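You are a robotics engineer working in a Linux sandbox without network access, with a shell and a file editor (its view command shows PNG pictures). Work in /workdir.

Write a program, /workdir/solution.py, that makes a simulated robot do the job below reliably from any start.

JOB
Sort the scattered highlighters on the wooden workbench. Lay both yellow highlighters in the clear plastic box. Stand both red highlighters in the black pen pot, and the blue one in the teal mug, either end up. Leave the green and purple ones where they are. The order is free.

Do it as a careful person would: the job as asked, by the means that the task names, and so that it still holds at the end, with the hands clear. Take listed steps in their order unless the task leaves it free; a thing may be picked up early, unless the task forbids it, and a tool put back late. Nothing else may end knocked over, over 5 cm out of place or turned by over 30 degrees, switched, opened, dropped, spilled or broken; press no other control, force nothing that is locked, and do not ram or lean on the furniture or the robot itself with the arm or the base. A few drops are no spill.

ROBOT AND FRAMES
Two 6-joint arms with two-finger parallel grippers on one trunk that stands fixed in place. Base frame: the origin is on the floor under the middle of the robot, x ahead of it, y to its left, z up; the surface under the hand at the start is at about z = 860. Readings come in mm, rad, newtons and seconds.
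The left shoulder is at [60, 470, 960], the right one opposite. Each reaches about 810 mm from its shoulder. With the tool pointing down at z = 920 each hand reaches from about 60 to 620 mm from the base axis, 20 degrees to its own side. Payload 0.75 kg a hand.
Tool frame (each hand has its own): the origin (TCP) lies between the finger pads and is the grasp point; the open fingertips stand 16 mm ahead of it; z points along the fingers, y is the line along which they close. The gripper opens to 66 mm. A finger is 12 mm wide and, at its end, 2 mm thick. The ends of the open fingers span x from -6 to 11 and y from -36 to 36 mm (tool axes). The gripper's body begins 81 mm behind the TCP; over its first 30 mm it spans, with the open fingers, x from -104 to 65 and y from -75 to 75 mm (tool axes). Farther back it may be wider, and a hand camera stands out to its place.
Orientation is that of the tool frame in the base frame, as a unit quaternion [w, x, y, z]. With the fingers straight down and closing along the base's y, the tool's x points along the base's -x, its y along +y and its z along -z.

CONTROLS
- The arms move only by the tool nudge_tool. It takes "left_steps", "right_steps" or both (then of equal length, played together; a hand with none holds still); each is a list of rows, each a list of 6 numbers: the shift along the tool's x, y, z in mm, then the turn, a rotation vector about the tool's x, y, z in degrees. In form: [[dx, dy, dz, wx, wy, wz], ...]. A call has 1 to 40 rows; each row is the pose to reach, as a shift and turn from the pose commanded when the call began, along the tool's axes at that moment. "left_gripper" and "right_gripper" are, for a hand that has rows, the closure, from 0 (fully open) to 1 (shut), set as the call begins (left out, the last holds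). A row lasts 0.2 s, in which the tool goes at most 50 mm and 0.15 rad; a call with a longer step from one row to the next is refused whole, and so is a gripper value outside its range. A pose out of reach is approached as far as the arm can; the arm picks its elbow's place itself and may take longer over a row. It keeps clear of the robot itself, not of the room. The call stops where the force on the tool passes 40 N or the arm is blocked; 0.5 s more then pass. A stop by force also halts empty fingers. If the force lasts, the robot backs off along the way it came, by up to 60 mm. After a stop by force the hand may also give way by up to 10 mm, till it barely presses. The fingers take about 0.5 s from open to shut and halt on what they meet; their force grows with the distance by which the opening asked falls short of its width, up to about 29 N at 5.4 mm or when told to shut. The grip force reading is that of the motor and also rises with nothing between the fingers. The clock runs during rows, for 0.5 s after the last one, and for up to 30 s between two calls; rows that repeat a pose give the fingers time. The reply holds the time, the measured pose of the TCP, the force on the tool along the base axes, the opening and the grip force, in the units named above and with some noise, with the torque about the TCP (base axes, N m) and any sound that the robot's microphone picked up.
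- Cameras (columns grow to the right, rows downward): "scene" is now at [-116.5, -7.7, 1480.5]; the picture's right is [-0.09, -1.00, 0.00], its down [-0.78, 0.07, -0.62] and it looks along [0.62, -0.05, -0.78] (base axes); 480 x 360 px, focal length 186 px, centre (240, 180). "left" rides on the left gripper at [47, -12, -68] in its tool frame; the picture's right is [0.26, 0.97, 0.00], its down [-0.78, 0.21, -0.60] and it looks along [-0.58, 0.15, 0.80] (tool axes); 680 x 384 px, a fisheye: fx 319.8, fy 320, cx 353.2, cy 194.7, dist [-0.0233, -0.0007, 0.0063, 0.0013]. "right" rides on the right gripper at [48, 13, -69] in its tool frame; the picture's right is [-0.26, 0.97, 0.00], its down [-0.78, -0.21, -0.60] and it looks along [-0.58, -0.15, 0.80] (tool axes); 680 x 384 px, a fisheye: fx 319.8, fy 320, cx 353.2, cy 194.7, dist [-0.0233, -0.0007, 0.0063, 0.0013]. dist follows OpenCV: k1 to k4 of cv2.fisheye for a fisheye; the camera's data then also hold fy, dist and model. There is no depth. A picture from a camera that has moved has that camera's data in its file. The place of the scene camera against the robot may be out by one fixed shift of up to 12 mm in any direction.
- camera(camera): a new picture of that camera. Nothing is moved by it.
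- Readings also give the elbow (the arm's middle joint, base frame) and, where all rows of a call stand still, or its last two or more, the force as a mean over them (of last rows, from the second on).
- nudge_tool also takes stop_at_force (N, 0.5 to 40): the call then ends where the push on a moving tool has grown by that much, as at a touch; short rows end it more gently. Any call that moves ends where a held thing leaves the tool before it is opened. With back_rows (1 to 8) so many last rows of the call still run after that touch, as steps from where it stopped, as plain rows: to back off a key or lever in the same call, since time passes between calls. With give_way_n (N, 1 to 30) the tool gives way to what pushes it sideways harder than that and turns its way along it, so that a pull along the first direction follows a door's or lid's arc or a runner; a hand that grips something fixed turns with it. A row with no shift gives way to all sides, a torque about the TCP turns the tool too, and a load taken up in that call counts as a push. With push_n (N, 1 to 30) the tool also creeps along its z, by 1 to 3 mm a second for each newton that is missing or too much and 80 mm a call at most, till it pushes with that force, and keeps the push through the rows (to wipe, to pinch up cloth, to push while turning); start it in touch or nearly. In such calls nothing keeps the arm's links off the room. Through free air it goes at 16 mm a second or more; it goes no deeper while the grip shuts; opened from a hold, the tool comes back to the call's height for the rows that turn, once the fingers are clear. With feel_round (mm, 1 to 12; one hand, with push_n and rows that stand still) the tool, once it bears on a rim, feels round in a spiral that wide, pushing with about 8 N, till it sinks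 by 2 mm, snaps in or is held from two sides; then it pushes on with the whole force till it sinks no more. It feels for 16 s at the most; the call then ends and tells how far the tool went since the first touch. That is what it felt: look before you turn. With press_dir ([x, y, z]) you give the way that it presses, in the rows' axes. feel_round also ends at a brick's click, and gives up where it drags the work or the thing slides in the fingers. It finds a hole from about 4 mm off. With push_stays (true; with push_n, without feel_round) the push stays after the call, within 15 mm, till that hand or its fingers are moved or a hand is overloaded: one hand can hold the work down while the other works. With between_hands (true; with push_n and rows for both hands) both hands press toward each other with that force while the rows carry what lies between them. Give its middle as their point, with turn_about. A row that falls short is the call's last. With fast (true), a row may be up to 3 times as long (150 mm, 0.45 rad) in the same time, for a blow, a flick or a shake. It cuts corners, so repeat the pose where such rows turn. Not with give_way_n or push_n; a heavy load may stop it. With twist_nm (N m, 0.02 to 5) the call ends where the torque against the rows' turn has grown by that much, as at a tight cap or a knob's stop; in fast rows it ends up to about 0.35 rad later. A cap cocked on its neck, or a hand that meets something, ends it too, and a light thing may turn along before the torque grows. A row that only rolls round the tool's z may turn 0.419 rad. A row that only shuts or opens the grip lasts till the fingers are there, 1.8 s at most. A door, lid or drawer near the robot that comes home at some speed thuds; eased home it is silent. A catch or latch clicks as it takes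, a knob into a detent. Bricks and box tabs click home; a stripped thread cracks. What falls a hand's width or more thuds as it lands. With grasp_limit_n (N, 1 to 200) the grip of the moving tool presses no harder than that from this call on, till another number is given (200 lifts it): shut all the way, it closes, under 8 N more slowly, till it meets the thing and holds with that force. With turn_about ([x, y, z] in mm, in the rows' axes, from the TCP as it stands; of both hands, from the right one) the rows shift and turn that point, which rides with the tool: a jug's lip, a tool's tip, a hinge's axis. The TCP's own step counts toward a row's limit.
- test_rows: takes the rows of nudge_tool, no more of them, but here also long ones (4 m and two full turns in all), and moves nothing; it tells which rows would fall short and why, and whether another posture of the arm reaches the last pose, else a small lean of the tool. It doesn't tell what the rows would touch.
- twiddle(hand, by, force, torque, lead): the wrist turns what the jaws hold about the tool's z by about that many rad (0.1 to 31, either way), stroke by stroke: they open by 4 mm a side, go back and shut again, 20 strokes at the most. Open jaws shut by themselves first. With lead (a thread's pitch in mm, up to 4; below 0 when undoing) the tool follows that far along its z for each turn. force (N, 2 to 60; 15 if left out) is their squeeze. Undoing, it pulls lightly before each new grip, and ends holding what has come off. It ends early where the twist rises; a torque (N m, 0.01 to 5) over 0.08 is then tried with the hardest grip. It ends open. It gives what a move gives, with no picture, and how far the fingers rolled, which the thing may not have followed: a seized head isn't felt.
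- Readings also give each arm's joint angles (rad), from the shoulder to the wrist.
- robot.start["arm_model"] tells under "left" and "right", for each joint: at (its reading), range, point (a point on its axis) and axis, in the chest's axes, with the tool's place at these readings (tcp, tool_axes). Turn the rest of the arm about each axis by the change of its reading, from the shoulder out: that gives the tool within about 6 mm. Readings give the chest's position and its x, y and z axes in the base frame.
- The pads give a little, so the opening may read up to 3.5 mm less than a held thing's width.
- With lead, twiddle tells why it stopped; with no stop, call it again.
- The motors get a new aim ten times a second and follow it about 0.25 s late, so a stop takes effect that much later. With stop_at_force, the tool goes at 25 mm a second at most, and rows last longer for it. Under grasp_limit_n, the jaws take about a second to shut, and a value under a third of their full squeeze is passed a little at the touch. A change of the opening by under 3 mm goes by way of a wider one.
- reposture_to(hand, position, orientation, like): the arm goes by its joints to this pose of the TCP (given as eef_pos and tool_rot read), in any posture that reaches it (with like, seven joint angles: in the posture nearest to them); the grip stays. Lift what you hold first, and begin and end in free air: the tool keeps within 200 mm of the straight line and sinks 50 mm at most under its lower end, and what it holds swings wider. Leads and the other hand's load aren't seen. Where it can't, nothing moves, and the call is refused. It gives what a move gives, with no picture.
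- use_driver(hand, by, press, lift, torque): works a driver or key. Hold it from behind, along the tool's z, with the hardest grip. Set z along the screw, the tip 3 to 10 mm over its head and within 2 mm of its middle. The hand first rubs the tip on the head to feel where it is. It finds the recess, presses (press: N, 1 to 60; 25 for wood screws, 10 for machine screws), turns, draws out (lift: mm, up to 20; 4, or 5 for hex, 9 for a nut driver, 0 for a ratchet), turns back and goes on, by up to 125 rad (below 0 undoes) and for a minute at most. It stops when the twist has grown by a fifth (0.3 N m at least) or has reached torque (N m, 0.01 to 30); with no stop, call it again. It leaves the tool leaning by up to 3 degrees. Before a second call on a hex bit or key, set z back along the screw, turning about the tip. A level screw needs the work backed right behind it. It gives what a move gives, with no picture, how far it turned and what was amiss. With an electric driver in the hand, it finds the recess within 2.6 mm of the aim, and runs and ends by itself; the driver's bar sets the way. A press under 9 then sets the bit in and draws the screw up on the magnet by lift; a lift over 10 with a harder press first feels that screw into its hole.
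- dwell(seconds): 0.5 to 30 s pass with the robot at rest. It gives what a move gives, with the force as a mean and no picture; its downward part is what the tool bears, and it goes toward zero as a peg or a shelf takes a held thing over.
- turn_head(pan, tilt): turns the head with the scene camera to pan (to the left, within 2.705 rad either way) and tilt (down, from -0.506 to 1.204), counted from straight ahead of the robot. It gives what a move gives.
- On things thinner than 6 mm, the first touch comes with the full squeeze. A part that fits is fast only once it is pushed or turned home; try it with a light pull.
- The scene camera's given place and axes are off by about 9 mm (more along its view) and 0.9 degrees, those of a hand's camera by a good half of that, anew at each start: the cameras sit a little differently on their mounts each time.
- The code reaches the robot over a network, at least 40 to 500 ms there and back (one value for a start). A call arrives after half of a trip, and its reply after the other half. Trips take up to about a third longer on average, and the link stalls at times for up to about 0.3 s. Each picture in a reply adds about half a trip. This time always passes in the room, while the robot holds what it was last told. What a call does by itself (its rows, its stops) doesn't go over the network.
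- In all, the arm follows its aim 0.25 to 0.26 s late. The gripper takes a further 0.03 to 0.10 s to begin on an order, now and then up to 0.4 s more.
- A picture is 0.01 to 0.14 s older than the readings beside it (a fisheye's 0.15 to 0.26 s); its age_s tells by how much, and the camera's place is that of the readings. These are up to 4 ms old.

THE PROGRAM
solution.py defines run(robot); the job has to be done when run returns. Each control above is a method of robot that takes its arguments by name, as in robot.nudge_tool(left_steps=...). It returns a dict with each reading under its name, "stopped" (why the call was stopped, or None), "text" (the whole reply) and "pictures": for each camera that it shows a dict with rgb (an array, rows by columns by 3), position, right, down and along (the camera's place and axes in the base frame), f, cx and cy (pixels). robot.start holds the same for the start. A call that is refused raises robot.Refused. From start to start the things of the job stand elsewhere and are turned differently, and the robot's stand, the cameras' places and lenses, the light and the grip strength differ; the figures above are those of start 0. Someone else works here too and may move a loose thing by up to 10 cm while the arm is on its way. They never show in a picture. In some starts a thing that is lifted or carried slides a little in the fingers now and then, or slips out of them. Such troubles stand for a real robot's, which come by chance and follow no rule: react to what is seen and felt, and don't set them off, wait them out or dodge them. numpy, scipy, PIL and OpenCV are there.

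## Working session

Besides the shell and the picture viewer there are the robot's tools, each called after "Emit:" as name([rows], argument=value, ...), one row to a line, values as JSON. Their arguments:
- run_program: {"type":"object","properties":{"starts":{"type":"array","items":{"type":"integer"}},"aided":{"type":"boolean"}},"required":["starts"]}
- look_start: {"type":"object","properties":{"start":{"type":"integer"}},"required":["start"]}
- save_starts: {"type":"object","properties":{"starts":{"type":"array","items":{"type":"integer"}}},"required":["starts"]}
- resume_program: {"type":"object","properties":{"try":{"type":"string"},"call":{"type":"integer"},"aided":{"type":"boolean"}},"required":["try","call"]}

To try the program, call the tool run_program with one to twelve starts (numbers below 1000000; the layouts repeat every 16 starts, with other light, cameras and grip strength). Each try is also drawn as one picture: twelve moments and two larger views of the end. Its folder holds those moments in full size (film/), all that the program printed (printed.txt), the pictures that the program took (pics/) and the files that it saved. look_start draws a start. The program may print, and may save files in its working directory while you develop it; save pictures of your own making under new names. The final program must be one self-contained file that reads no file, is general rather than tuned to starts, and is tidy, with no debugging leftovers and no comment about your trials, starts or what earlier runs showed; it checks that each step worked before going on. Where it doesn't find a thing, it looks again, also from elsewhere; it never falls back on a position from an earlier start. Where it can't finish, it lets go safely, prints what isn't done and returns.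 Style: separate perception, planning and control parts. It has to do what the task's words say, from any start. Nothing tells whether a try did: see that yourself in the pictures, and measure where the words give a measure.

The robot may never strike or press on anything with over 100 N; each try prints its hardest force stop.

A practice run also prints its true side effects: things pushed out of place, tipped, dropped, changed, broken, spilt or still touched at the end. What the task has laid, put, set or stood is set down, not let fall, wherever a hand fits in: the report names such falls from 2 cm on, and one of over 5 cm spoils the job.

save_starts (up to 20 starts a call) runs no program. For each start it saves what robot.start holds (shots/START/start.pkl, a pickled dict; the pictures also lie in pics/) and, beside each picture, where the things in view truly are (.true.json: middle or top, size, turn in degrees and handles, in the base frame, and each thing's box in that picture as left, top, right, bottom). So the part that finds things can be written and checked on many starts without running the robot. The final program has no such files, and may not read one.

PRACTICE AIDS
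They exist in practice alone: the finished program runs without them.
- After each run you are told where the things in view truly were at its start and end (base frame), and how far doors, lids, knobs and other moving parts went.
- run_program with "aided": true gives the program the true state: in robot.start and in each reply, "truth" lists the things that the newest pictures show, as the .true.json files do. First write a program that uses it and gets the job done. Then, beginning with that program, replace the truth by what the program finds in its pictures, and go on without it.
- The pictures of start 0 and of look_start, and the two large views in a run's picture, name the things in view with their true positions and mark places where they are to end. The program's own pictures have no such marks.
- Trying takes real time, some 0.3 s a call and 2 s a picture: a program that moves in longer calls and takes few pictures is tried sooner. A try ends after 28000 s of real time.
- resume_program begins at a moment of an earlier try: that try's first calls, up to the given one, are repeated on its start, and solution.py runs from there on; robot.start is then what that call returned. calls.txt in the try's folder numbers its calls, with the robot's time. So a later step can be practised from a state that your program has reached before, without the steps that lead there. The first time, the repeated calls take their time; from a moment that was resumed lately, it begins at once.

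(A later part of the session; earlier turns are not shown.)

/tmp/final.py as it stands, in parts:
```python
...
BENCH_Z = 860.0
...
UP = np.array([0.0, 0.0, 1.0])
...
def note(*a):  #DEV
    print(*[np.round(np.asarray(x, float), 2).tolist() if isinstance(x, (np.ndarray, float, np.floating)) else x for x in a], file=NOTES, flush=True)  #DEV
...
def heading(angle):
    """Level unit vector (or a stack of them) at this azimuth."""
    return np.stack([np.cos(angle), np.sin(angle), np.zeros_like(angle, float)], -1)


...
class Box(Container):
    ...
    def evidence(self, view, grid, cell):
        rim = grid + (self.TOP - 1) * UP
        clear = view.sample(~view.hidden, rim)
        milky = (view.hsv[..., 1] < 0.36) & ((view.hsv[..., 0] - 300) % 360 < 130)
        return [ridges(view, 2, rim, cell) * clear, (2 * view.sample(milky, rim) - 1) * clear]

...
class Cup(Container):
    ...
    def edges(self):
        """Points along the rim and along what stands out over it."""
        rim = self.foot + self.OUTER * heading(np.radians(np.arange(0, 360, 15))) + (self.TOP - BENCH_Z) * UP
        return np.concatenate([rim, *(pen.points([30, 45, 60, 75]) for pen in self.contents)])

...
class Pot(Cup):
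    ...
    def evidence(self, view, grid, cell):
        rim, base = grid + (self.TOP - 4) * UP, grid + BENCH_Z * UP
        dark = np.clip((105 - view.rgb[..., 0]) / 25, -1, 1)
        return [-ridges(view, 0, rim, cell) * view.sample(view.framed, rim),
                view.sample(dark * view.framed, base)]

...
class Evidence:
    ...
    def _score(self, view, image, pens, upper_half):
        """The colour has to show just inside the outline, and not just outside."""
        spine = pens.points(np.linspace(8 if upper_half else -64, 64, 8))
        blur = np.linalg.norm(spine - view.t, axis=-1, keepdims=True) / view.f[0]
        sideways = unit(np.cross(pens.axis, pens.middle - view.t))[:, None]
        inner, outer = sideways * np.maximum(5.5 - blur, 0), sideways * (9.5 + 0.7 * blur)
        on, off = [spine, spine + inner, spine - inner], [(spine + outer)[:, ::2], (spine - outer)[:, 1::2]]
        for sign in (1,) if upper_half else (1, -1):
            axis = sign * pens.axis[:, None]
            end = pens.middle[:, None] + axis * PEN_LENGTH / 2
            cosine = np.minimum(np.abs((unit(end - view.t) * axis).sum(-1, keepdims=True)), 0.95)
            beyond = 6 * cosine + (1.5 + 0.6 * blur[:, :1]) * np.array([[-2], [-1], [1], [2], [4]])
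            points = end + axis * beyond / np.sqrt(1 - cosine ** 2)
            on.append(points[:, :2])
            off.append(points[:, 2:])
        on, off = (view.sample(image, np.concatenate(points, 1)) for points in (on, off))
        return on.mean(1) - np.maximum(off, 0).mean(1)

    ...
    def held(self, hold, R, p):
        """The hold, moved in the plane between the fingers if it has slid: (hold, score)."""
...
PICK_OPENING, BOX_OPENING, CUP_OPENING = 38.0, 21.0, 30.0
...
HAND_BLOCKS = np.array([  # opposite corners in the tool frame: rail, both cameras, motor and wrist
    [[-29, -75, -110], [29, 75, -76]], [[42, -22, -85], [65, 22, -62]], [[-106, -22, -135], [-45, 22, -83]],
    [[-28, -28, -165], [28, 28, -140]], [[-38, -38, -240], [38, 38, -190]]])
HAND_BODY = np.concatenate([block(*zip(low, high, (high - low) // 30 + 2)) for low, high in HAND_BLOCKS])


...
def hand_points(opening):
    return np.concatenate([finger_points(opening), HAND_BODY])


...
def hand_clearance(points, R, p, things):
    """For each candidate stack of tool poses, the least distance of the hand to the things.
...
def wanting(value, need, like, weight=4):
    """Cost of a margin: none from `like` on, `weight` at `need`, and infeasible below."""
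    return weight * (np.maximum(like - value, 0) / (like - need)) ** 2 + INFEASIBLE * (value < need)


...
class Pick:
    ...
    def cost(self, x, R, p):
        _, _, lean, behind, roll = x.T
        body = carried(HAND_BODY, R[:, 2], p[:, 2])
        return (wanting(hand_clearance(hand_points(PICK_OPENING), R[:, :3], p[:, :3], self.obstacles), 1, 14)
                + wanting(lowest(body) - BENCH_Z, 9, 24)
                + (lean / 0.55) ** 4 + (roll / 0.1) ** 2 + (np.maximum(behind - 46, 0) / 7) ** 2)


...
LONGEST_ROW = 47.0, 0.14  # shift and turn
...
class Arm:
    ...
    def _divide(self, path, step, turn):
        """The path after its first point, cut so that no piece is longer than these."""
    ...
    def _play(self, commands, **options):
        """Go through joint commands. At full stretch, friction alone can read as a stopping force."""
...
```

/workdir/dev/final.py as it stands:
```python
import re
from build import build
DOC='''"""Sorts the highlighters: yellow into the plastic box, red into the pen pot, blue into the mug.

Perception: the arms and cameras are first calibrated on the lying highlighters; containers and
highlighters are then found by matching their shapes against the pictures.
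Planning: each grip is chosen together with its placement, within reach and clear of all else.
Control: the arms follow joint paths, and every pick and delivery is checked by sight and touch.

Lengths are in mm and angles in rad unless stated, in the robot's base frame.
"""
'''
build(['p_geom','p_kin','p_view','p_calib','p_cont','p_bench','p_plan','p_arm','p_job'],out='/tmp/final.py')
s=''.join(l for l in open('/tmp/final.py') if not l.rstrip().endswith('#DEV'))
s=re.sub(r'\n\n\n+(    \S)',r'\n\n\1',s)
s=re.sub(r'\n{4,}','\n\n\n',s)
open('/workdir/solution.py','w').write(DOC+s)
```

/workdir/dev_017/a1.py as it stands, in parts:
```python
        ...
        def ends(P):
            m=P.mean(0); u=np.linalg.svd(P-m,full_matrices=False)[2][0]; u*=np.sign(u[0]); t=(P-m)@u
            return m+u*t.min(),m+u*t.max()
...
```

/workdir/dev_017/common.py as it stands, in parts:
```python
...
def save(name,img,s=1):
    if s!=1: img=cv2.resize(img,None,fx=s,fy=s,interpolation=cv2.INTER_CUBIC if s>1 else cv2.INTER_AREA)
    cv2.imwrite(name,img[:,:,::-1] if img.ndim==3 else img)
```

```bash
cd /workdir; sed -n 1400,1780p solution.py
```

```text
        self._read(reply)
        self.command = self.q if reply["stopped"] else batch[-1]
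        self.command_known &= not reply["stopped"]
        return reply["stopped"]

    def _play(self, commands, **options):
        """Go through joint commands. At full stretch, friction alone can read as a stopping force."""
        stops = 0
        while commands:
            batch, commands = commands[:40], commands[40:]
            stopped = self._send(batch, options)
            if stopped:
                stops += 1
                stretched = self.q[2] - self.model.crook < STRETCHED_BEND
                if not ("force" in stopped and stretched and stops <= MOST_FRICTION_STOPS):
                    self.way = np.zeros(6)
                    raise Stopped(f"the {self.side} arm {stopped}")
                reached = np.linalg.norm(np.array(batch) + self.sag - self.q, axis=1).argmin()
                commands = self._divide([self.command, *batch[reached:], *commands], *LONGEST_ROW)

    def _closure(self, opening):
        return {} if opening is None else {self.side + "_gripper": 1 - opening / FULL_OPENING}

    def follow(self, path, speed=BRISK, opening=None, touching=False):
        """Move through these joint readings; `touching` if the move may end in contact."""
        commands, last = [self.command], self.q
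        for q in self._divide([self.q, *path], speed, speed / 280):
            moves = np.abs(q - last) > 0.001
            self.way = np.where(moves, np.sign(q - last), self.way)
            last = np.where(moves, q, last)
            commands.append(q - self.sag + self.FRICTION * self.way)
        self._play(self._divide(commands, *LONGEST_ROW) + commands[-1:], **self._closure(opening))
        if not touching:
            self.sag = self.q - self.command + self.FRICTION * self.way

    def settle(self, q, tolerance=2.5):
        """Correct what is left between the joints and their goal."""
        for _ in range(3):
            if np.linalg.norm(self.model.pose(q)[1] - self.pose[1]) > tolerance:
                self.follow([q], GENTLE)

    def shifted(self, shift):
        """The joints with the tool moved by this much from where it is."""
        R, p = self.pose
        return self.model.joints(R, p + shift)

    def touch_down(self, path, least_lag):
        """Go down through joint readings that lie close together, till something holds the tool up."""
        for q in path:
            height = self.pose[1][2]
            self.follow([q], GENTLE, touching=True)
            sunk, behind = height - self.pose[1][2], self.pose[1][2] - self.model.pose(q)[1][2]
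            if behind > 9 or (behind > least_lag and sunk < 1.5):
                break

    def ease_off(self):
        """Take the load off the fingertips, so that they can slide, without lifting them."""
        resting, height = self.q, self.pose[1][2]
        self.way = np.clip((self.shifted(UP) - self.q) / 0.001, -0.9, 0.9)
        self._play(self._divide([self.command, self.q - self.sag + self.FRICTION * self.way], *LONGEST_ROW))
        if self.pose[1][2] > height + 1.5:
            self.follow([resting], GENTLE, touching=True)

    def rise(self, height):
        """Go straight up by this much, or as far as the joints allow."""
        path = [self.q]
        for step in np.arange(10, height + 10, 10):
            q = self.shifted(step * UP)
            if self.model.reserve(q) < -JOINT_RESERVE or np.abs(q - path[-1]).max() > 0.2:
                break
            path.append(q)
        self.follow(path, STEADY)

    def grip(self, opening):
        self._play([self.command] * 4, **self._closure(opening))


# ----------------------------------------------------------------------------
# Control: the job
# ----------------------------------------------------------------------------
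PARKED = (220, 370, 1100, 0, 0)  # x, y, z, azimuth and tilt of the left tool; the right is mirrored
SURVEY = [(260, 130, 1080, 0, -10), (330, 200, 1060, -60, 0), (400, 200, 1060, -110, -10),
          (430, 130, 1070, -35, 10), (420, 150, 1070, 30, -20), (330, 100, 1060, 90, -30),
          (330, 60, 1060, 45, -10), (330, 170, 1010, 80, -35)]
SEARCH = [(400, 100), (620, 120), (720, 280), (560, 420), (340, 400)]  # likewise mirrored
HEAD_TILT = 0.6
LEAST_AGREEMENT = 0.5
MOST_SLIDE = 12.0  # of a highlighter's ends in the fingers, without a new plan
PICK_LAG, PLACE_LAG = 4.0, 6.5  # of the tool behind its aim, which tells that it has touched down
MOST_SURVEYS, MOST_SEARCHES, MOST_PICKS, MOST_DELIVERIES, MOST_STEPS = 3, 4, 7, 6, 150


class Job:
    """Sorts the highlighters. Each step is chosen from what was last seen and felt."""

    def __init__(self, robot):
        self.robot = robot
        self.arms = [Arm(robot, side) for side in SIDES]
        self.calibration = Calibration({arm.side: arm.model for arm in self.arms})
        self.calibrated = False
        self.bench = Bench()
        self.unchecked = [self.bench.box]  # the containers that are to be looked into
        self.surveys = self.searches = 0
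        self.picks = dict.fromkeys(Bench.WANTED, 0)
        self.deliveries = 0  # of the highlighter now held
        self.destination = None  # its container, or None for the bench
        self.looked_past_hand = False

    # -- looking and moving ---------------------------------------------------
    def look(self, arm=None):
        """A view from this arm's camera, or from the scene camera."""
        name = arm.side if arm else "scene"
        picture = self.robot.camera(camera=name)["pictures"][name]
        return self.calibration.view(name, picture, arm.q if arm else None)

    def travel(self, arm, goal, opening=None):
        route = plan_route(arm.model, arm.q, goal, self.bench.obstacles(),
                           max(arm.opening, opening or 0), arm.hold)
        arm.follow(route, BRISK, opening)

    def visit(self, arm, x, y, z, azimuth, tilt):
        mirror = arm.model.outward
        goal = arm.model.joints(tool_down(mirror * azimuth, tilt), np.array([x, mirror * y, z]))
        self.travel(arm, goal, None if arm.hold else FULL_OPENING)

    def park(self, arm):
        self.visit(arm, *PARKED)
        arm.anchor()
        arm.parked = True

    def look_down_on(self, target, arms):
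        """A view of a point from above, by whichever arm sees it best: (arm, view)."""
        _, goal, arm = min(((*plan_view(arm.model, target), arm) for arm in arms), key=lambda a: a[0])
        self.travel(arm, goal, FULL_OPENING)
        return arm, self.look(arm)

    def back_off(self, arm):
        """Lift the hand, with what it holds, above the rims."""
        points = hand_points(arm.opening)
        if arm.hold:
            points = np.concatenate([points, arm.hold.points(PEN_SPINE)])
        lacking = Pot.TOP + 20 - carried(points, *arm.pose)[:, 2].min()
        if lacking > 10:
            arm.rise(lacking)

    def withdraw(self, arm):
        """Take a hand that has nothing to deliver out of the way."""
        if arm.hold:
            print(f"The {arm.hold.colour} highlighter has slipped out of the fingers.")
            arm.hold, self.unchecked = None, self.bench.found
        if arm.opening < BOX_OPENING - 2:
            arm.grip(BOX_OPENING)
        self.back_off(arm)
        self.park(arm)

    # -- getting to know the bench ----------------------------------------------
    def survey(self):
        """Calibrate arms and cameras on views of the highlighters, and find the containers."""
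        self.robot.turn_head(pan=0, tilt=HEAD_TILT + 0.05 * self.surveys)
        self.surveys += 1
        before = self.look()
        self.bench.locate_all(before)
        views = {side: [] for side in SIDES}
        for arm in self.arms:
            for pose in SURVEY:
                self.visit(arm, *pose)
                views[arm.side].append(self.look(arm))
            self.park(arm)
        views["scene"] = [self.look()]
        earlier = whole_pens(before)
        pens = [pen for pen in whole_pens(views["scene"][0])
                if not self.bench.contains(pen) and any(pen.offset(old) < 10 for old in earlier)]
        if len(pens) < 3:
            raise Stopped("too few highlighters have stayed in view")
        self.bench.pens, agreement = self.calibration.fit(views, pens)
        if agreement < LEAST_AGREEMENT:
            raise Stopped("the cameras don't agree on where the highlighters lie")
        self.bench.locate_all(self.look())
        self.calibrated = True

    def review(self):
        """Look over the bench with the hands parked; containers that moved are to be looked into."""
        scene = self.look()
        self.unchecked += [c for c in self.bench.follow(scene) if c not in self.unchecked]
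        return scene

    def inspect(self, container):
        """Look into a container from above."""
        arm, view = self.look_down_on(container.foot + 50 * UP, self.arms)
        self.park(arm)
        self.unchecked.remove(container)
        scene = self.review()
        if container not in self.unchecked:
            self.bench.scan_contents(container, view, scene)

    def search(self):
        """Look all over the bench with the hand cameras, till nothing is unaccounted for."""
        self.searches += 1
        self.unchecked = list(self.bench.containers)
        for arm, (x, y) in itertools.product(self.arms, SEARCH):
            if self.bench.all_accounted_for():
                break
            for other in self.arms:
                if other is not arm and not other.parked:
                    self.park(other)
            _, view = self.look_down_on(np.array([x, arm.model.outward * y, BENCH_Z]), [arm])
            for container in self.bench.containers:
                if container not in self.bench.found:
                    self.bench.locate(container, view)
            self.bench.scan_pens(view)

    # -- picking up -------------------------------------------------------------
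    def placement(self, container, colour, without=None):
        """The ways to put a highlighter into a container, or onto the bench if that is None."""
        obstacles = [thing for thing in self.bench.obstacles() if thing is not without]
        home = self.bench.home[colour]
        if container not in self.bench.found:
            return Rest(np.array([370, 0.3 * home.place[1] if home in self.bench.found else 0]), obstacles)
        kind = Lay if container is self.bench.box else Stand
        return kind(container, obstacles, leave_room=self.bench.missing(colour) > 1)

    def choose(self, pen):
        """Arm, grip and destination: the container, or else a handier place on the bench."""
        pick = Pick(pen, self.bench.obstacles())
        for container in (self.bench.home[pen.colour], None):
            place = self.placement(container, pen.colour, pen)
            cost, grip, arm = min(((*plan_transfer(arm.model, pick, place), arm) for arm in self.arms),
                                  key=lambda plan: plan[0])
            if cost < INFEASIBLE:
                return arm, grip, container
        self.unchecked.append(self.bench.home[pen.colour])
        raise Stopped(f"neither hand can get at the {pen.colour} highlighter")

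    def confirm_pick(self, arm, pen):
        """Check that nothing has been moved, and take the highlighter's place from close by."""
        if self.bench.follow(self.look(), hands_near=True):
            raise Stopped("a container has been moved")
        seen, score = Evidence([self.look(arm)], pen.colour).lying_near(pen)
        if score < Evidence.SEEN / 2 or pen.offset(seen) > 22:
            raise Stopped(f"the {pen.colour} highlighter is no longer where it was")
        pen.middle, pen.axis = seen.middle, seen.axis

    def fetch(self, pen):
        """Pick up a highlighter, looking again on the way down."""
        def pose(stage):
            R, p = Pick(pen, []).poses(grip)
            return R[0, stage], p[0, stage]

        pen.tries += 1
        self.picks[pen.colour] += 1
        arm, grip, self.destination = self.choose(pen)
        self.travel(arm, arm.model.joints(*pose(0)), PICK_OPENING)
        self.confirm_pick(arm, pen)
        arm.follow([arm.model.joints(*pose(1))], STEADY)
        self.confirm_pick(arm, pen)
        R, p = pose(2)
        arm.touch_down([arm.model.joints(R, p - depth * UP) for depth in (1, 4, 7, 10, 13)], PICK_LAG)
        if arm.pose[1][2] > p[2] + 8:
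            raise Stopped("something is under the fingers")
        arm.ease_off()
        arm.grip(0)
        if not arm.holds_pen:
            raise Stopped(f"the fingers missed the {pen.colour} highlighter")
        R, p = arm.pose
        hold = pen.moved(R.T, -R.T @ p)
        arm.hold = Pen(pen.colour, hold.middle * [1, 0, 1], hold.axis * [1, 0, 1] * np.sign(grip[0, 0]))
        self.bench.remove(pen)
        self.deliveries, self.looked_past_hand = 0, False
        arm.follow([arm.model.joints(*pose(3))], STEADY)

    # -- putting down -----------------------------------------------------------
    def confirm_delivery(self, arm, container, slide):
        """Check that the container is in its place and that the highlighter is held as it was."""
        if not arm.holds_pen:
            raise Stopped("the fingers are empty")
        scene = self.look()
        moved = self.bench.follow(scene, hands_near=True)
        evidence = Evidence([scene, self.look(arm)], arm.hold.colour)
        evidence.excuse(container)
        evidence.excuse_glints()
        seen, score = evidence.held(arm.hold, *arm.pose)
        if arm.hold.offset(seen) > slide:
            arm.hold = seen
            raise Stopped(f"the {seen.colour} highlighter has slid in the fingers")
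        if moved:
            raise Stopped("a container has been moved")

    def deliver(self, arm):
        """Carry the held highlighter to its destination and set it down there."""
        self.deliveries += 1
        container = self.destination if self.deliveries <= MOST_DELIVERIES else None
        if self.deliveries > 1:
            self.back_off(arm)
        place = self.placement(container, arm.hold.colour)
        cost, x = plan_place(arm.model, place, arm.hold)
        if cost >= INFEASIBLE:
            self.destination = None
            raise Stopped(f"the {arm.hold.colour} highlighter can't be put there as it is held")
        R, p = (part[0] for part in place.poses(x, arm.hold[None]))
        way = arm.model.joints(R, p)
        self.travel(arm, way[0])
        arm.settle(way[0])
        if not isinstance(place, Rest):
            self.confirm_delivery(arm, container, MOST_SLIDE)
            if not (container.in_sight or self.looked_past_hand):
                self.looked_past_hand = True
                self.park(arm)
                self.review()
                return
            arm.follow(way[1:2], GENTLE)
            self.confirm_delivery(arm, container, 2 * MOST_SLIDE)
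            self.unchecked.append(container)
        steps = max(int((p[-2, 2] - p[-1, 2]) / 3.5), 1)
        descent = np.linspace(way[-2], way[-1], steps + 1)[-6:]
        arm.follow([way[-2], descent[0]], GENTLE)
        arm.touch_down(descent[1:], PLACE_LAG)
        arm.hold = None
        arm.grip(max(place.OPENING, arm.opening + 8))
        arm.follow(arm.model.joints(*place.way_out(R, p)), STEADY)

    # -- the whole job ----------------------------------------------------------
    def step(self):
        """Take the next step; True when there is none left."""
        for arm in self.arms:
            if arm.hold and arm.holds_pen:
                return self.deliver(arm)
            if not arm.parked:
                return self.withdraw(arm)
        if not self.calibrated:
            return self.surveys == MOST_SURVEYS or self.survey()
        self.unchecked = [c for c in self.bench.found if c in self.unchecked]
        if self.unchecked:
            return self.inspect(self.unchecked[0])
        self.bench.scan_pens(self.review())
        if self.unchecked:
            return False
        pens = [pen for pen in self.bench.loose() if self.picks[pen.colour] < MOST_PICKS]
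        if pens:
            return self.fetch(min(pens, key=lambda pen: pen.tries))
        return self.bench.all_accounted_for() or self.searches == MOST_SEARCHES or self.search()

    def attempt(self, action, *arguments):
        """The result of an action, or None if it did not work out."""
        try:
            return action(*arguments)
        except (Stopped, self.robot.Refused) as trouble:
            print(f"Hitch: {str(trouble).splitlines()[0]}")

    def let_go(self, arm):
        """Set down what is still held right below the hand."""
        height = arm.hold.moved(*arm.pose).points(PEN_SPINE)[:, 2].min() - PEN_Z
        arm.touch_down([arm.shifted(-depth * UP) for depth in np.arange(4, height + 4, 4)], PLACE_LAG)
        arm.hold = None
        arm.grip(CUP_OPENING)

    def report(self):
        for colour, container in self.bench.home.items():
            if self.bench.missing(colour):
                print(f"Not done: {self.bench.missing(colour)} {colour} highlighter(s) "
                      f"not seen in the {container.NAME}.")
        if not any(map(self.bench.missing, Bench.WANTED)):
            print("Done: all five highlighters have been seen in their containers.")

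    def run(self):
        for arm in self.arms:
            self.attempt(arm.anchor)
        for _ in range(MOST_STEPS):
            if self.attempt(self.step):
                break
        for arm in self.arms:
            if arm.hold and arm.holds_pen:
                self.attempt(self.let_go, arm)
            if not arm.parked:
                self.attempt(self.withdraw, arm)
        self.report()


def run(robot):
    Job(robot).run()
```

```bash
cd /workdir/dev && cp -r /workdir/dev /workdir/dev_022 2>/dev/null; cat ed.py; python - <<'EOF'
import re
def sub(f,a,b):
    s=open(f).read()
    assert s.count(a)==1,(f,a,s.count(a))
    open(f,'w').write(s.replace(a,b))
sub('p_job.py','''        seen, score = evidence.held(arm.hold, *arm.pose)
        note("  held", arm.opening, score, ''','''        seen, _ = evidence.held(arm.hold, *arm.pose)
        note("  held", arm.opening, _, ''')
sub('p_cont.py','''        rim = self.foot + self.OUTER * heading(np.radians(np.arange(0, 360, 15))) + (self.TOP - BENCH_Z) * UP
''','''        ring = self.foot + self.OUTER * heading(np.radians(np.arange(0, 360, 15)))
        rim = ring + (self.TOP - BENCH_Z) * UP
''')
sub('p_plan.py','''        return (wanting(hand_clearance(hand_points(PICK_OPENING), R[:, :3], p[:, :3], self.obstacles), 1, 14)
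''','''        room = hand_clearance(hand_points(PICK_OPENING), R[:, :3], p[:, :3], self.obstacles)
        return (wanting(room, 1, 14)
''')
sub('p_bench.py','''        on, off = [spine, spine + inner, spine - inner], [(spine + outer)[:, ::2], (spine - outer)[:, 1::2]]
''','''        on = [spine, spine + inner, spine - inner]
        off = [(spine + outer)[:, ::2], (spine - outer)[:, 1::2]]
''')
sub('p_plan.py','''    [[-29, -75, -110], [29, 75, -76]], [[42, -22, -85], [65, 22, -62]], [[-106, -22, -135], [-45, 22, -83]],
    [[-28, -28, -165], [28, 28, -140]], [[-38, -38, -240], [38, 38, -190]]])
''','''    [[-29, -75, -110], [29, 75, -76]],
    [[42, -22, -85], [65, 22, -62]], [[-106, -22, -135], [-45, 22, -83]],
    [[-28, -28, -165], [28, 28, -140]], [[-38, -38, -240], [38, 38, -190]]])
''')
sub('p_arm.py','''        self._play(self._divide([self.command, self.q - self.sag + self.FRICTION * self.way], *LONGEST_ROW))
''','''        unloaded = self.q - self.sag + self.FRICTION * self.way
        self._play(self._divide([self.command, unloaded], *LONGEST_ROW))
''')
EOF
python final.py; cd /workdir; python -m pyflakes solution.py 2>&1 | head; python -c "import solution" ; wc -l solution.py; md5sum solution.py; grep -n "DEV\|note(\|truth\|open(" solution.py
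```

```text
def sub(f,a,b):
    s=open(f).read(); assert s.count(a)==1,(f,a,s.count(a)); open(f,'w').write(s.replace(a,b))
def between(f,a,b,new):
    s=open(f).read(); i=s.index(a); j=s.index(b,i) if b else len(s); open(f,'w').write(s[:i]+new+s[j:])
python3.13: No module named pyflakes
1783 solution.py
fd32eecaa3406c3089d9f796a7c1ac10  solution.py
```

Emit:
run_program(starts=[160,328,493,641,818,979])

```text
start 160: the program ran to its end; ended at 517 s after 217 calls; force stops 0; side effects: none; picture: runs/023_start160/film.png
truly, at the start (base frame, mm): highlighter middle [426.0, -16.0, 867.0], turned 5.0 degrees; plastic box middle [588.0, -6.0, 893.0], turned -90.0 degrees; highlighter middle [353.0, -26.0, 867.0], turned 5.0 degrees; highlighter middle [394.0, 174.0, 867.0], turned -5.0 degrees; pen pot middle [579.0, 260.0, 909.0], turned 163.0 degrees; highlighter middle [475.0, 164.0, 867.0], turned 5.0 degrees; highlighter middle [470.0, -176.0, 867.0], turned -10.0 degrees; mug middle [575.0, -285.0, 907.0], turned 39.0 degrees; highlighter cap middle [346.0, 29.0, 870.0], turned 5.0 degrees; highlighter cap middle [423.0, 40.0, 870.0], turned 5.0 degrees; highlighter cap middle [397.0, 230.0, 870.0], turned -5.0 degrees; highlighter cap middle [477.0, -121.0, 870.0], turned -10.0 degrees; highlighter cap middle [473.0, 220.0, 870.0], turned 5.0 degrees; highlighter middle [581.0, -19.0, 871.0], turned -102.0 degrees
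truly, at the end (base frame, mm): highlighter middle [581.0, 14.0, 871.0], turned -83.0 degrees; plastic box middle [588.0, -7.0, 893.0], turned -89.0 degrees; highlighter middle [579.0, -8.0, 871.0], turned -95.0 degrees; highlighter middle [571.0, 270.0, 944.0], turned 73.0 degrees; pen pot middle [579.0, 260.0, 909.0], turned 163.0 degrees; highlighter middle [584.0, 234.0, 943.0], turned -25.0 degrees; highlighter middle [557.0, -311.0, 931.0], turned -61.0 degrees; mug middle [575.0, -285.0, 907.0], turned 39.0 degrees; highlighter cap middle [555.0, -312.0, 987.0], turned -61.0 degrees
Done: all five highlighters have been seen in their containers.

start 328: the program ran to its end; ended at 441 s after 219 calls; force stops 0; side effects: none; picture: runs/023_start328/film.png
truly, at the start (base frame, mm): highlighter middle [376.0, 84.0, 867.0], turned 5.0 degrees; plastic box middle [578.0, 40.0, 893.0], turned -172.0 degrees; highlighter middle [303.0, 74.0, 867.0], turned 5.0 degrees; highlighter middle [344.0, 274.0, 867.0], turned -5.0 degrees; pen pot middle [605.0, 308.0, 909.0], turned 132.0 degrees; highlighter middle [425.0, 264.0, 867.0], turned 5.0 degrees; highlighter middle [420.0, -76.0, 867.0], turned -10.0 degrees; mug middle [509.0, -174.0, 907.0], turned 73.0 degrees; highlighter cap middle [296.0, 129.0, 870.0], turned 5.0 degrees; highlighter cap middle [373.0, 140.0, 870.0], turned 5.0 degrees; highlighter cap middle [347.0, 330.0, 870.0], turned -5.0 degrees; highlighter cap middle [423.0, 320.0, 870.0], turned 5.0 degrees; highlighter cap middle [427.0, -21.0, 870.0], turned -10.0 degrees; highlighter middle [564.0, 46.0, 871.0], turned 175.0 degrees
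truly, at the end (base frame, mm): highlighter middle [598.0, 31.0, 871.0], turned -7.0 degrees; plastic box middle [576.0, 40.0, 893.0], turned -173.0 degrees; highlighter middle [575.0, 48.0, 871.0], turned 174.0 degrees; highlighter middle [618.0, 296.0, 944.0], turned -172.0 degrees; pen pot middle [605.0, 308.0, 909.0], turned 132.0 degrees; highlighter middle [620.0, 326.0, 928.0], turned 6.0 degrees; highlighter middle [516.0, -209.0, 947.0], turned -131.0 degrees; mug middle [509.0, -174.0, 907.0], turned 73.0 degrees; highlighter cap middle [518.0, -210.0, 891.0], turned -131.0 degrees; highlighter cap middle [627.0, 331.0, 983.0], turned 6.0 degrees
Done: all five highlighters have been seen in their containers.

start 493: the program ran to its end; ended at 462 s after 222 calls; force stops 0; side effects: none; picture: runs/023_start493/film.png
truly, at the start (base frame, mm): highlighter middle [376.0, -16.0, 867.0], turned 5.0 degrees; plastic box middle [562.0, -11.0, 893.0], turned -97.0 degrees; highlighter middle [303.0, -26.0, 867.0], turned 5.0 degrees; highlighter middle [344.0, 174.0, 867.0], turned -5.0 degrees; pen pot middle [664.0, 178.0, 909.0], turned -83.0 degrees; highlighter middle [425.0, 164.0, 867.0], turned 5.0 degrees; highlighter middle [420.0, -176.0, 867.0], turned -10.0 degrees; mug middle [665.0, -257.0, 907.0], turned 74.0 degrees; highlighter cap middle [296.0, 29.0, 870.0], turned 5.0 degrees; highlighter cap middle [347.0, 230.0, 870.0], turned -5.0 degrees; highlighter cap middle [373.0, 40.0, 870.0], turned 5.0 degrees; highlighter cap middle [427.0, -121.0, 870.0], turned -10.0 degrees; highlighter cap middle [423.0, 220.0, 870.0], turned 5.0 degrees; highlighter middle [553.0, -24.0, 871.0], turned -109.0 degrees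; highlighter cap middle [606.0, -39.0, 874.0], turned -109.0 degrees
truly, at the end (base frame, mm): highlighter middle [569.0, -4.0, 871.0], turned 75.0 degrees; plastic box middle [561.0, -2.0, 893.0], turned -102.0 degrees; highlighter middle [574.0, 11.0, 871.0], turned 74.0 degrees; highlighter middle [656.0, 193.0, 928.0], turned 166.0 degrees; pen pot middle [664.0, 178.0, 909.0], turned -83.0 degrees; highlighter middle [676.0, 160.0, 928.0], turned -108.0 degrees; highlighter middle [658.0, -289.0, 947.0], turned -165.0 degrees; mug middle [665.0, -257.0, 907.0], turned 74.0 degrees
Done: all five highlighters have been seen in their containers.

start 641: the program ran to its end; ended at 548 s after 226 calls; force stops 0; side effects: none; picture: runs/023_start641/film.png
truly, at the start (base frame, mm): highlighter middle [376.0, -16.0, 867.0], turned 5.0 degrees; plastic box middle [538.0, -6.0, 893.0], turned -90.0 degrees; highlighter middle [303.0, -26.0, 867.0], turned 5.0 degrees; highlighter middle [344.0, 174.0, 867.0], turned -5.0 degrees; pen pot middle [569.0, 132.0, 909.0], turned 132.0 degrees; highlighter middle [425.0, 164.0, 867.0], turned 5.0 degrees; highlighter middle [420.0, -176.0, 867.0], turned -10.0 degrees; mug middle [514.0, -232.0, 907.0], turned 3.0 degrees; highlighter cap middle [296.0, 29.0, 870.0], turned 5.0 degrees; highlighter cap middle [373.0, 40.0, 870.0], turned 5.0 degrees; highlighter cap middle [347.0, 230.0, 870.0], turned -5.0 degrees; highlighter cap middle [427.0, -121.0, 870.0], turned -10.0 degrees; highlighter cap middle [423.0, 220.0, 870.0], turned 5.0 degrees; highlighter middle [531.0, -19.0, 871.0], turned -102.0 degrees; highlighter cap middle [585.0, -28.0, 874.0], turned -102.0 degrees
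truly, at the end (base frame, mm): highlighter middle [547.0, 18.0, 871.0], turned -105.0 degrees; plastic box middle [537.0, -2.0, 893.0], turned -91.0 degrees; highlighter middle [547.0, -8.0, 871.0], turned 77.0 degrees; pen pot middle [569.0, 132.0, 909.0], turned 132.0 degrees; highlighter middle [569.0, 108.0, 928.0], turned -130.0 degrees; highlighter middle [498.0, -231.0, 931.0], turned -71.0 degrees; mug middle [514.0, -232.0, 907.0], turned 3.0 degrees; highlighter cap middle [496.0, -232.0, 987.0], turned -71.0 degrees; highlighter cap middle [566.0, 143.0, 984.0], turned 157.0 degrees
Done: all five highlighters have been seen in their containers.

start 818: the program ran to its end; ended at 473 s after 213 calls; force stops 0; side effects: none; picture: runs/023_start818/film.png
truly, at the start (base frame, mm): highlighter middle [376.0, -66.0, 867.0], turned 5.0 degrees; plastic box middle [556.0, -87.0, 893.0], turned -84.0 degrees; highlighter middle [303.0, -76.0, 867.0], turned 5.0 degrees; highlighter middle [344.0, 124.0, 867.0], turned -5.0 degrees; pen pot middle [523.0, 161.0, 909.0], turned -55.0 degrees; highlighter middle [425.0, 114.0, 867.0], turned 5.0 degrees; highlighter middle [420.0, -226.0, 867.0], turned -10.0 degrees; mug middle [690.0, -227.0, 907.0], turned -170.0 degrees; highlighter cap middle [296.0, -21.0, 870.0], turned 5.0 degrees; highlighter cap middle [347.0, 180.0, 870.0], turned -5.0 degrees; highlighter cap middle [373.0, -10.0, 870.0], turned 5.0 degrees; highlighter cap middle [427.0, -171.0, 870.0], turned -10.0 degrees; highlighter cap middle [423.0, 170.0, 870.0], turned 5.0 degrees; highlighter middle [550.0, -101.0, 871.0], turned -97.0 degrees; highlighter cap middle [605.0, -105.0, 874.0], turned -97.0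 degrees
truly, at the end (base frame, mm): highlighter middle [548.0, -74.0, 871.0], turned 81.0 degrees; plastic box middle [558.0, -89.0, 893.0], turned -84.0 degrees; highlighter middle [556.0, -125.0, 871.0], turned -94.0 degrees; highlighter middle [513.0, 178.0, 944.0], turned 76.0 degrees; pen pot middle [523.0, 161.0, 909.0], turned -55.0 degrees; highlighter middle [538.0, 140.0, 943.0], turned -12.0 degrees; highlighter middle [702.0, -233.0, 947.0], turned -157.0 degrees; mug middle [690.0, -227.0, 907.0], turned -170.0 degrees; highlighter cap middle [511.0, 179.0, 888.0], turned 76.0 degrees; highlighter cap middle [530.0, 152.0, 889.0], turned -12.0 degrees
Done: all five highlighters have been seen in their containers.

start 979: the program ran to its end; ended at 539 s after 229 calls; force stops 4, the hardest at 40 N; side effects: none; picture: runs/023_start979/film.png
truly, at the start (base frame, mm): highlighter middle [376.0, -16.0, 867.0], turned 5.0 degrees; plastic box middle [557.0, 29.0, 893.0], turned -102.0 degrees; highlighter middle [303.0, -26.0, 867.0], turned 5.0 degrees; highlighter middle [344.0, 174.0, 867.0], turned -5.0 degrees; pen pot middle [603.0, 179.0, 909.0], turned 152.0 degrees; highlighter middle [425.0, 164.0, 867.0], turned 5.0 degrees; highlighter middle [420.0, -176.0, 867.0], turned -10.0 degrees; mug middle [626.0, -169.0, 907.0], turned 65.0 degrees; highlighter cap middle [296.0, 29.0, 870.0], turned 5.0 degrees; highlighter cap middle [427.0, -121.0, 870.0], turned -10.0 degrees; highlighter cap middle [347.0, 230.0, 870.0], turned -5.0 degrees; highlighter cap middle [373.0, 40.0, 870.0], turned 5.0 degrees; highlighter cap middle [423.0, 220.0, 870.0], turned 5.0 degrees; highlighter middle [547.0,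 17.0, 871.0], turned -115.0 degrees; highlighter cap middle [598.0, -3.0, 874.0], turned -115.0 degrees
truly, at the end (base frame, mm): highlighter middle [572.0, 48.0, 871.0], turned 155.0 degrees; plastic box middle [558.0, 29.0, 893.0], turned -103.0 degrees; highlighter middle [564.0, 24.0, 871.0], turned 66.0 degrees; pen pot middle [603.0, 179.0, 909.0], turned 152.0 degrees; highlighter middle [615.0, 160.0, 928.0], turned -107.0 degrees; highlighter middle [623.0, -194.0, 931.0], turned -64.0 degrees; mug middle [626.0, -169.0, 907.0], turned 65.0 degrees; highlighter cap middle [597.0, 200.0, 984.0], turned 154.0 degrees
Done: all five highlighters have been seen in their containers.
```

View /workdir/runs/023_start979/film.png

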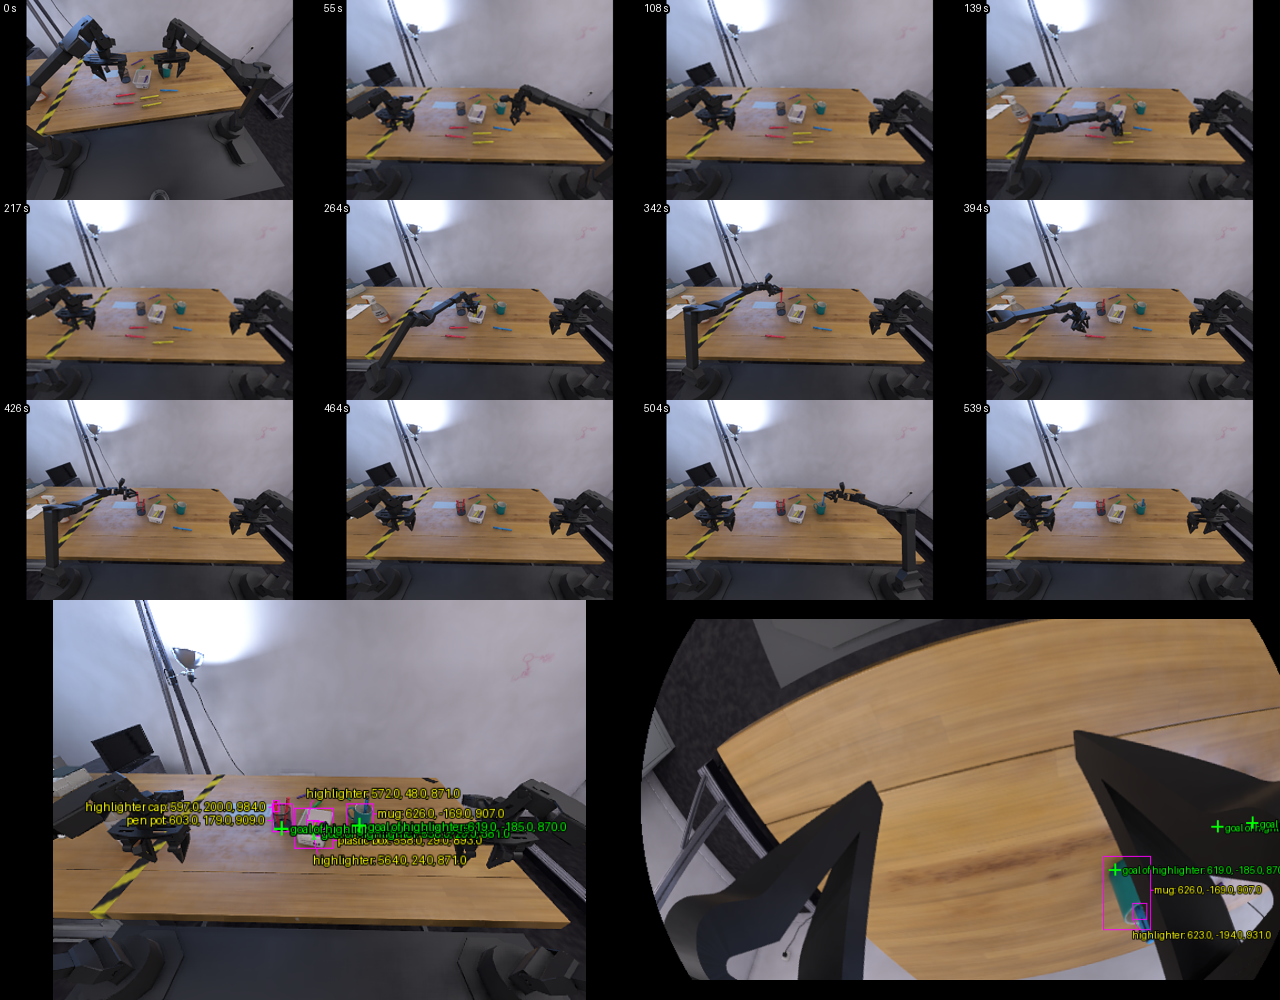

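```bash
cd /workdir/runs/023_start979; ls; cat printed.txt; grep -n -i "stop\|force" calls.txt | head -20; head -5 calls.txt | cut -c1-300; ls film
```

```text
calls.txt
film
film.png
pics
printed.txt
solution.py
Done: all five highlighters have been seen in their containers.
1 0.9 s reposture_to
2 2.0 s reposture_to
3 5.3 s nudge_tool
4 8.5 s nudge_tool
5 10.1 s turn_head
00_0s.png
01_55s.png
02_108s.png
03_139s.png
04_217s.png
05_264s.png
06_342s.png
07_394s.png
08_426s.png
09_464s.png
10_504s.png
11_539s.png
```

```bash
cd /workdir/runs/023_start979; awk '{printf "%s:%s:%s  ", $1,$2,substr($4,1,5)} NR%8==0{print ""}' calls.txt; echo; ls pics | grep png | tr '\n' ' '
```

```text
1:0.9:repos  2:2.0:repos  3:5.3:nudge  4:8.5:nudge  5:10.1:turn_  6:10.4:camer  7:14.4:nudge  8:14.8:camer  
9:18.4:nudge  10:18.8:camer  11:22.1:nudge  12:22.4:camer  13:26.4:nudge  14:26.8:camer  15:30.8:nudge  16:31.2:camer  
17:34.9:nudge  18:35.3:camer  19:38.6:nudge  20:38.9:camer  21:42.1:nudge  22:42.6:camer  23:47.4:nudge  24:50.8:nudge  
25:51.1:camer  26:54.8:nudge  27:55.2:camer  28:58.4:nudge  29:58.8:camer  30:62.8:nudge  31:63.2:camer  32:67.3:nudge  
33:67.6:camer  34:71.4:nudge  35:71.7:camer  36:75.1:nudge  37:75.5:camer  38:78.8:nudge  39:79.2:camer  40:84.1:nudge  
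41:84.5:camer  42:91.2:camer  43:99.5:nudge  44:99.9:camer  45:108.0:nudge  46:108.4:camer  47:109.6:camer  48:128.8:nudge  
49:129.1:camer  50:130.0:camer  51:131.9:nudge  52:132.2:camer  53:133.0:camer  54:135.3:nudge  55:136.6:nudge  56:137.8:nudge  
57:139.3:nudge  58:140.3:nudge  59:142.1:nudge  60:144.0:nudge  61:155.7:nudge  62:159.5:nudge  63:161.0:nudge  64:162.5:nudge  
65:164.2:nudge  66:165.5:nudge  67:165.9:camer  68:166.7:camer  69:169.3:nudge  70:169.8:camer  71:170.4:camer  72:173.8:nudge  
73:175.0:nudge  74:176.3:nudge  75:177.8:nudge  76:179.1:nudge  77:180.3:nudge  78:182.2:nudge  79:183.7:nudge  80:185.3:nudge  
81:187.0:nudge  82:189.3:nudge  83:191.3:nudge  84:199.4:nudge  85:200.4:repos  86:208.4:nudge  87:208.8:camer  88:216.9:nudge  
89:217.2:camer  90:218.5:camer  91:235.1:nudge  92:235.4:camer  93:236.2:camer  94:238.1:nudge  95:238.4:camer  96:239.2:camer  
97:241.5:nudge  98:242.7:nudge  99:244.0:nudge  100:245.1:nudge  101:247.0:nudge  102:248.8:nudge  103:255.7:nudge  104:257.2:nudge  
105:258.4:nudge  106:260.0:nudge  107:260.5:camer  108:261.4:camer  109:264.0:nudge  110:264.3:camer  111:265.1:camer  112:268.2:nudge  
113:269.9:nudge  114:271.1:nudge  115:272.4:nudge  116:273.9:nudge  117:275.4:nudge  118:277.2:nudge  119:280.1:nudge  120:282.4:nudge  
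121:287.3:nudge  122:295.2:nudge  123:295.6:camer  124:303.7:nudge  125:304.1:camer  126:305.3:camer  127:315.8:nudge  128:316.2:camer  
129:316.9:camer  130:318.7:nudge  131:319.1:camer  132:319.9:camer  133:322.2:nudge  134:323.5:nudge  135:324.8:nudge  136:326.3:nudge  
137:327.4:nudge  138:329.3:nudge  139:331.1:nudge  140:339.9:nudge  141:341.4:nudge  142:341.8:camer  143:342.6:camer  144:345.3:nudge  
145:345.6:camer  146:346.4:camer  147:349.8:nudge  148:351.0:nudge  149:352.4:nudge  150:353.6:nudge  151:354.9:nudge  152:356.1:nudge  
153:357.9:nudge  154:360.2:nudge  155:366.2:nudge  156:373.8:nudge  157:374.2:camer  158:381.9:nudge  159:382.2:camer  160:383.5:camer  
161:393.3:nudge  162:393.7:camer  163:394.5:camer  164:396.3:nudge  165:396.6:camer  166:397.4:camer  167:399.9:nudge  168:401.2:nudge  
169:402.4:nudge  170:403.9:nudge  171:404.9:nudge  172:406.9:nudge  173:408.8:nudge  174:418.2:nudge  175:419.4:nudge  176:420.6:nudge  
177:421.9:nudge  178:422.3:camer  179:423.1:camer  180:425.9:nudge  181:426.2:camer  182:427.0:camer  183:430.7:nudge  184:431.9:nudge  
185:433.2:nudge  186:434.4:nudge  187:435.8:nudge  188:437.0:nudge  189:438.9:nudge  190:441.1:nudge  191:447.2:nudge  192:454.8:nudge  
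193:455.1:camer  194:462.8:nudge  195:463.1:camer  196:464.4:camer  197:475.9:nudge  198:476.2:camer  199:477.1:camer  200:479.1:nudge  
201:479.4:camer  202:480.2:camer  203:482.5:nudge  204:483.7:nudge  205:485.1:nudge  206:486.2:nudge  207:488.0:nudge  208:489.8:nudge  
209:497.7:nudge  210:499.2:nudge  211:499.5:camer  212:500.4:camer  213:503.1:nudge  214:503.6:camer  215:504.4:camer  216:507.8:nudge  
217:509.0:nudge  218:510.3:nudge  219:511.5:nudge  220:512.8:nudge  221:514.0:nudge  222:516.0:nudge  223:518.2:nudge  224:524.9:nudge  
225:530.6:nudge  226:531.0:camer  227:536.8:nudge  228:537.1:camer  229:538.2:camer  
000_left.png 000_right.png 000_scene.png 007_scene.png 009_left.png 012_left.png 014_left.png 017_left.png 019_left.png 022_left.png 024_left.png 027_left.png 031_right.png 034_right.png 036_right.png 039_right.png 041_right.png 044_right.png 046_right.png 049_right.png 052_scene.png 053_scene.png 056_left.png 059_scene.png 060_scene.png 063_scene.png 064_left.png 066_scene.png 067_left.png 084_scene.png 085_left.png 087_scene.png 088_left.png 107_left.png 110_scene.png 111_scene.png 114_scene.png 115_left.png 117_scene.png 118_left.png 130_scene.png 131_left.png 133_scene.png 134_left.png 148_left.png 150_scene.png 151_scene.png 153_scene.png 154_left.png 156_scene.png 157_left.png 168_scene.png 169_left.png 171_scene.png 172_left.png 184_left.png 186_scene.png 187_scene.png 189_scene.png 190_left.png 192_scene.png 193_left.png 206_scene.png 207_left.png 209_scene.png 210_left.png 222_left.png 224_scene.png 225_scene.png 227_scene.png 228_right.png 230_scene.png 231_right.png 240_scene.png 241_right.png 243_scene.png 244_right.png 256_right.png 258_scene.png 259_scene.png 
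```

```bash
cd /workdir/dev; cat > t_ends.py <<'EOF'
import sys,glob,os,re
from PIL import Image, ImageDraw
runs=sorted(glob.glob(f'/workdir/runs/{sys.argv[1]}_start*'))
if len(sys.argv)>2: runs=runs[int(sys.argv[2]):int(sys.argv[3])]
rows=[]
for r in runs:
    pics=sorted(os.path.basename(p) for p in glob.glob(r+'/pics/*.png'))
    # inspection views: a hand picture not directly preceded by a scene picture, after the survey
    idx=[(int(p[:3]),p[4:-4],p) for p in pics]
    ins=[p for (n,k,p),(m,k0,_) in zip(idx[1:],idx) if k!='scene' and not(k0=='scene' and m==n-1)]
    ins=ins[-4:]
    tiles=[Image.open(r+'/pics/'+p).convert('RGB').crop((190,20,510,340)).resize((250,250)) for p in ins]
    sc=Image.open(r+'/pics/'+[p for p in pics if 'scene' in p][-1]).convert('RGB').crop((150,135,340,260)).resize((380,250),Image.BICUBIC)
    row=Image.new('RGB',(1380,250))
    for i,t in enumerate(tiles): row.paste(t,(250*i,0))
    row.paste(sc,(1000,0)); ImageDraw.Draw(row).text((4,4),os.path.basename(r),fill=(255,255,255))
    rows.append(row)
im=Image.new('RGB',(1380,250*len(rows)))
for i,r in enumerate(rows): im.paste(r,(0,250*i))
im.save('/workdir/pics/ends.png')
EOF
python t_ends.py 023
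```

```text
(no output)
```

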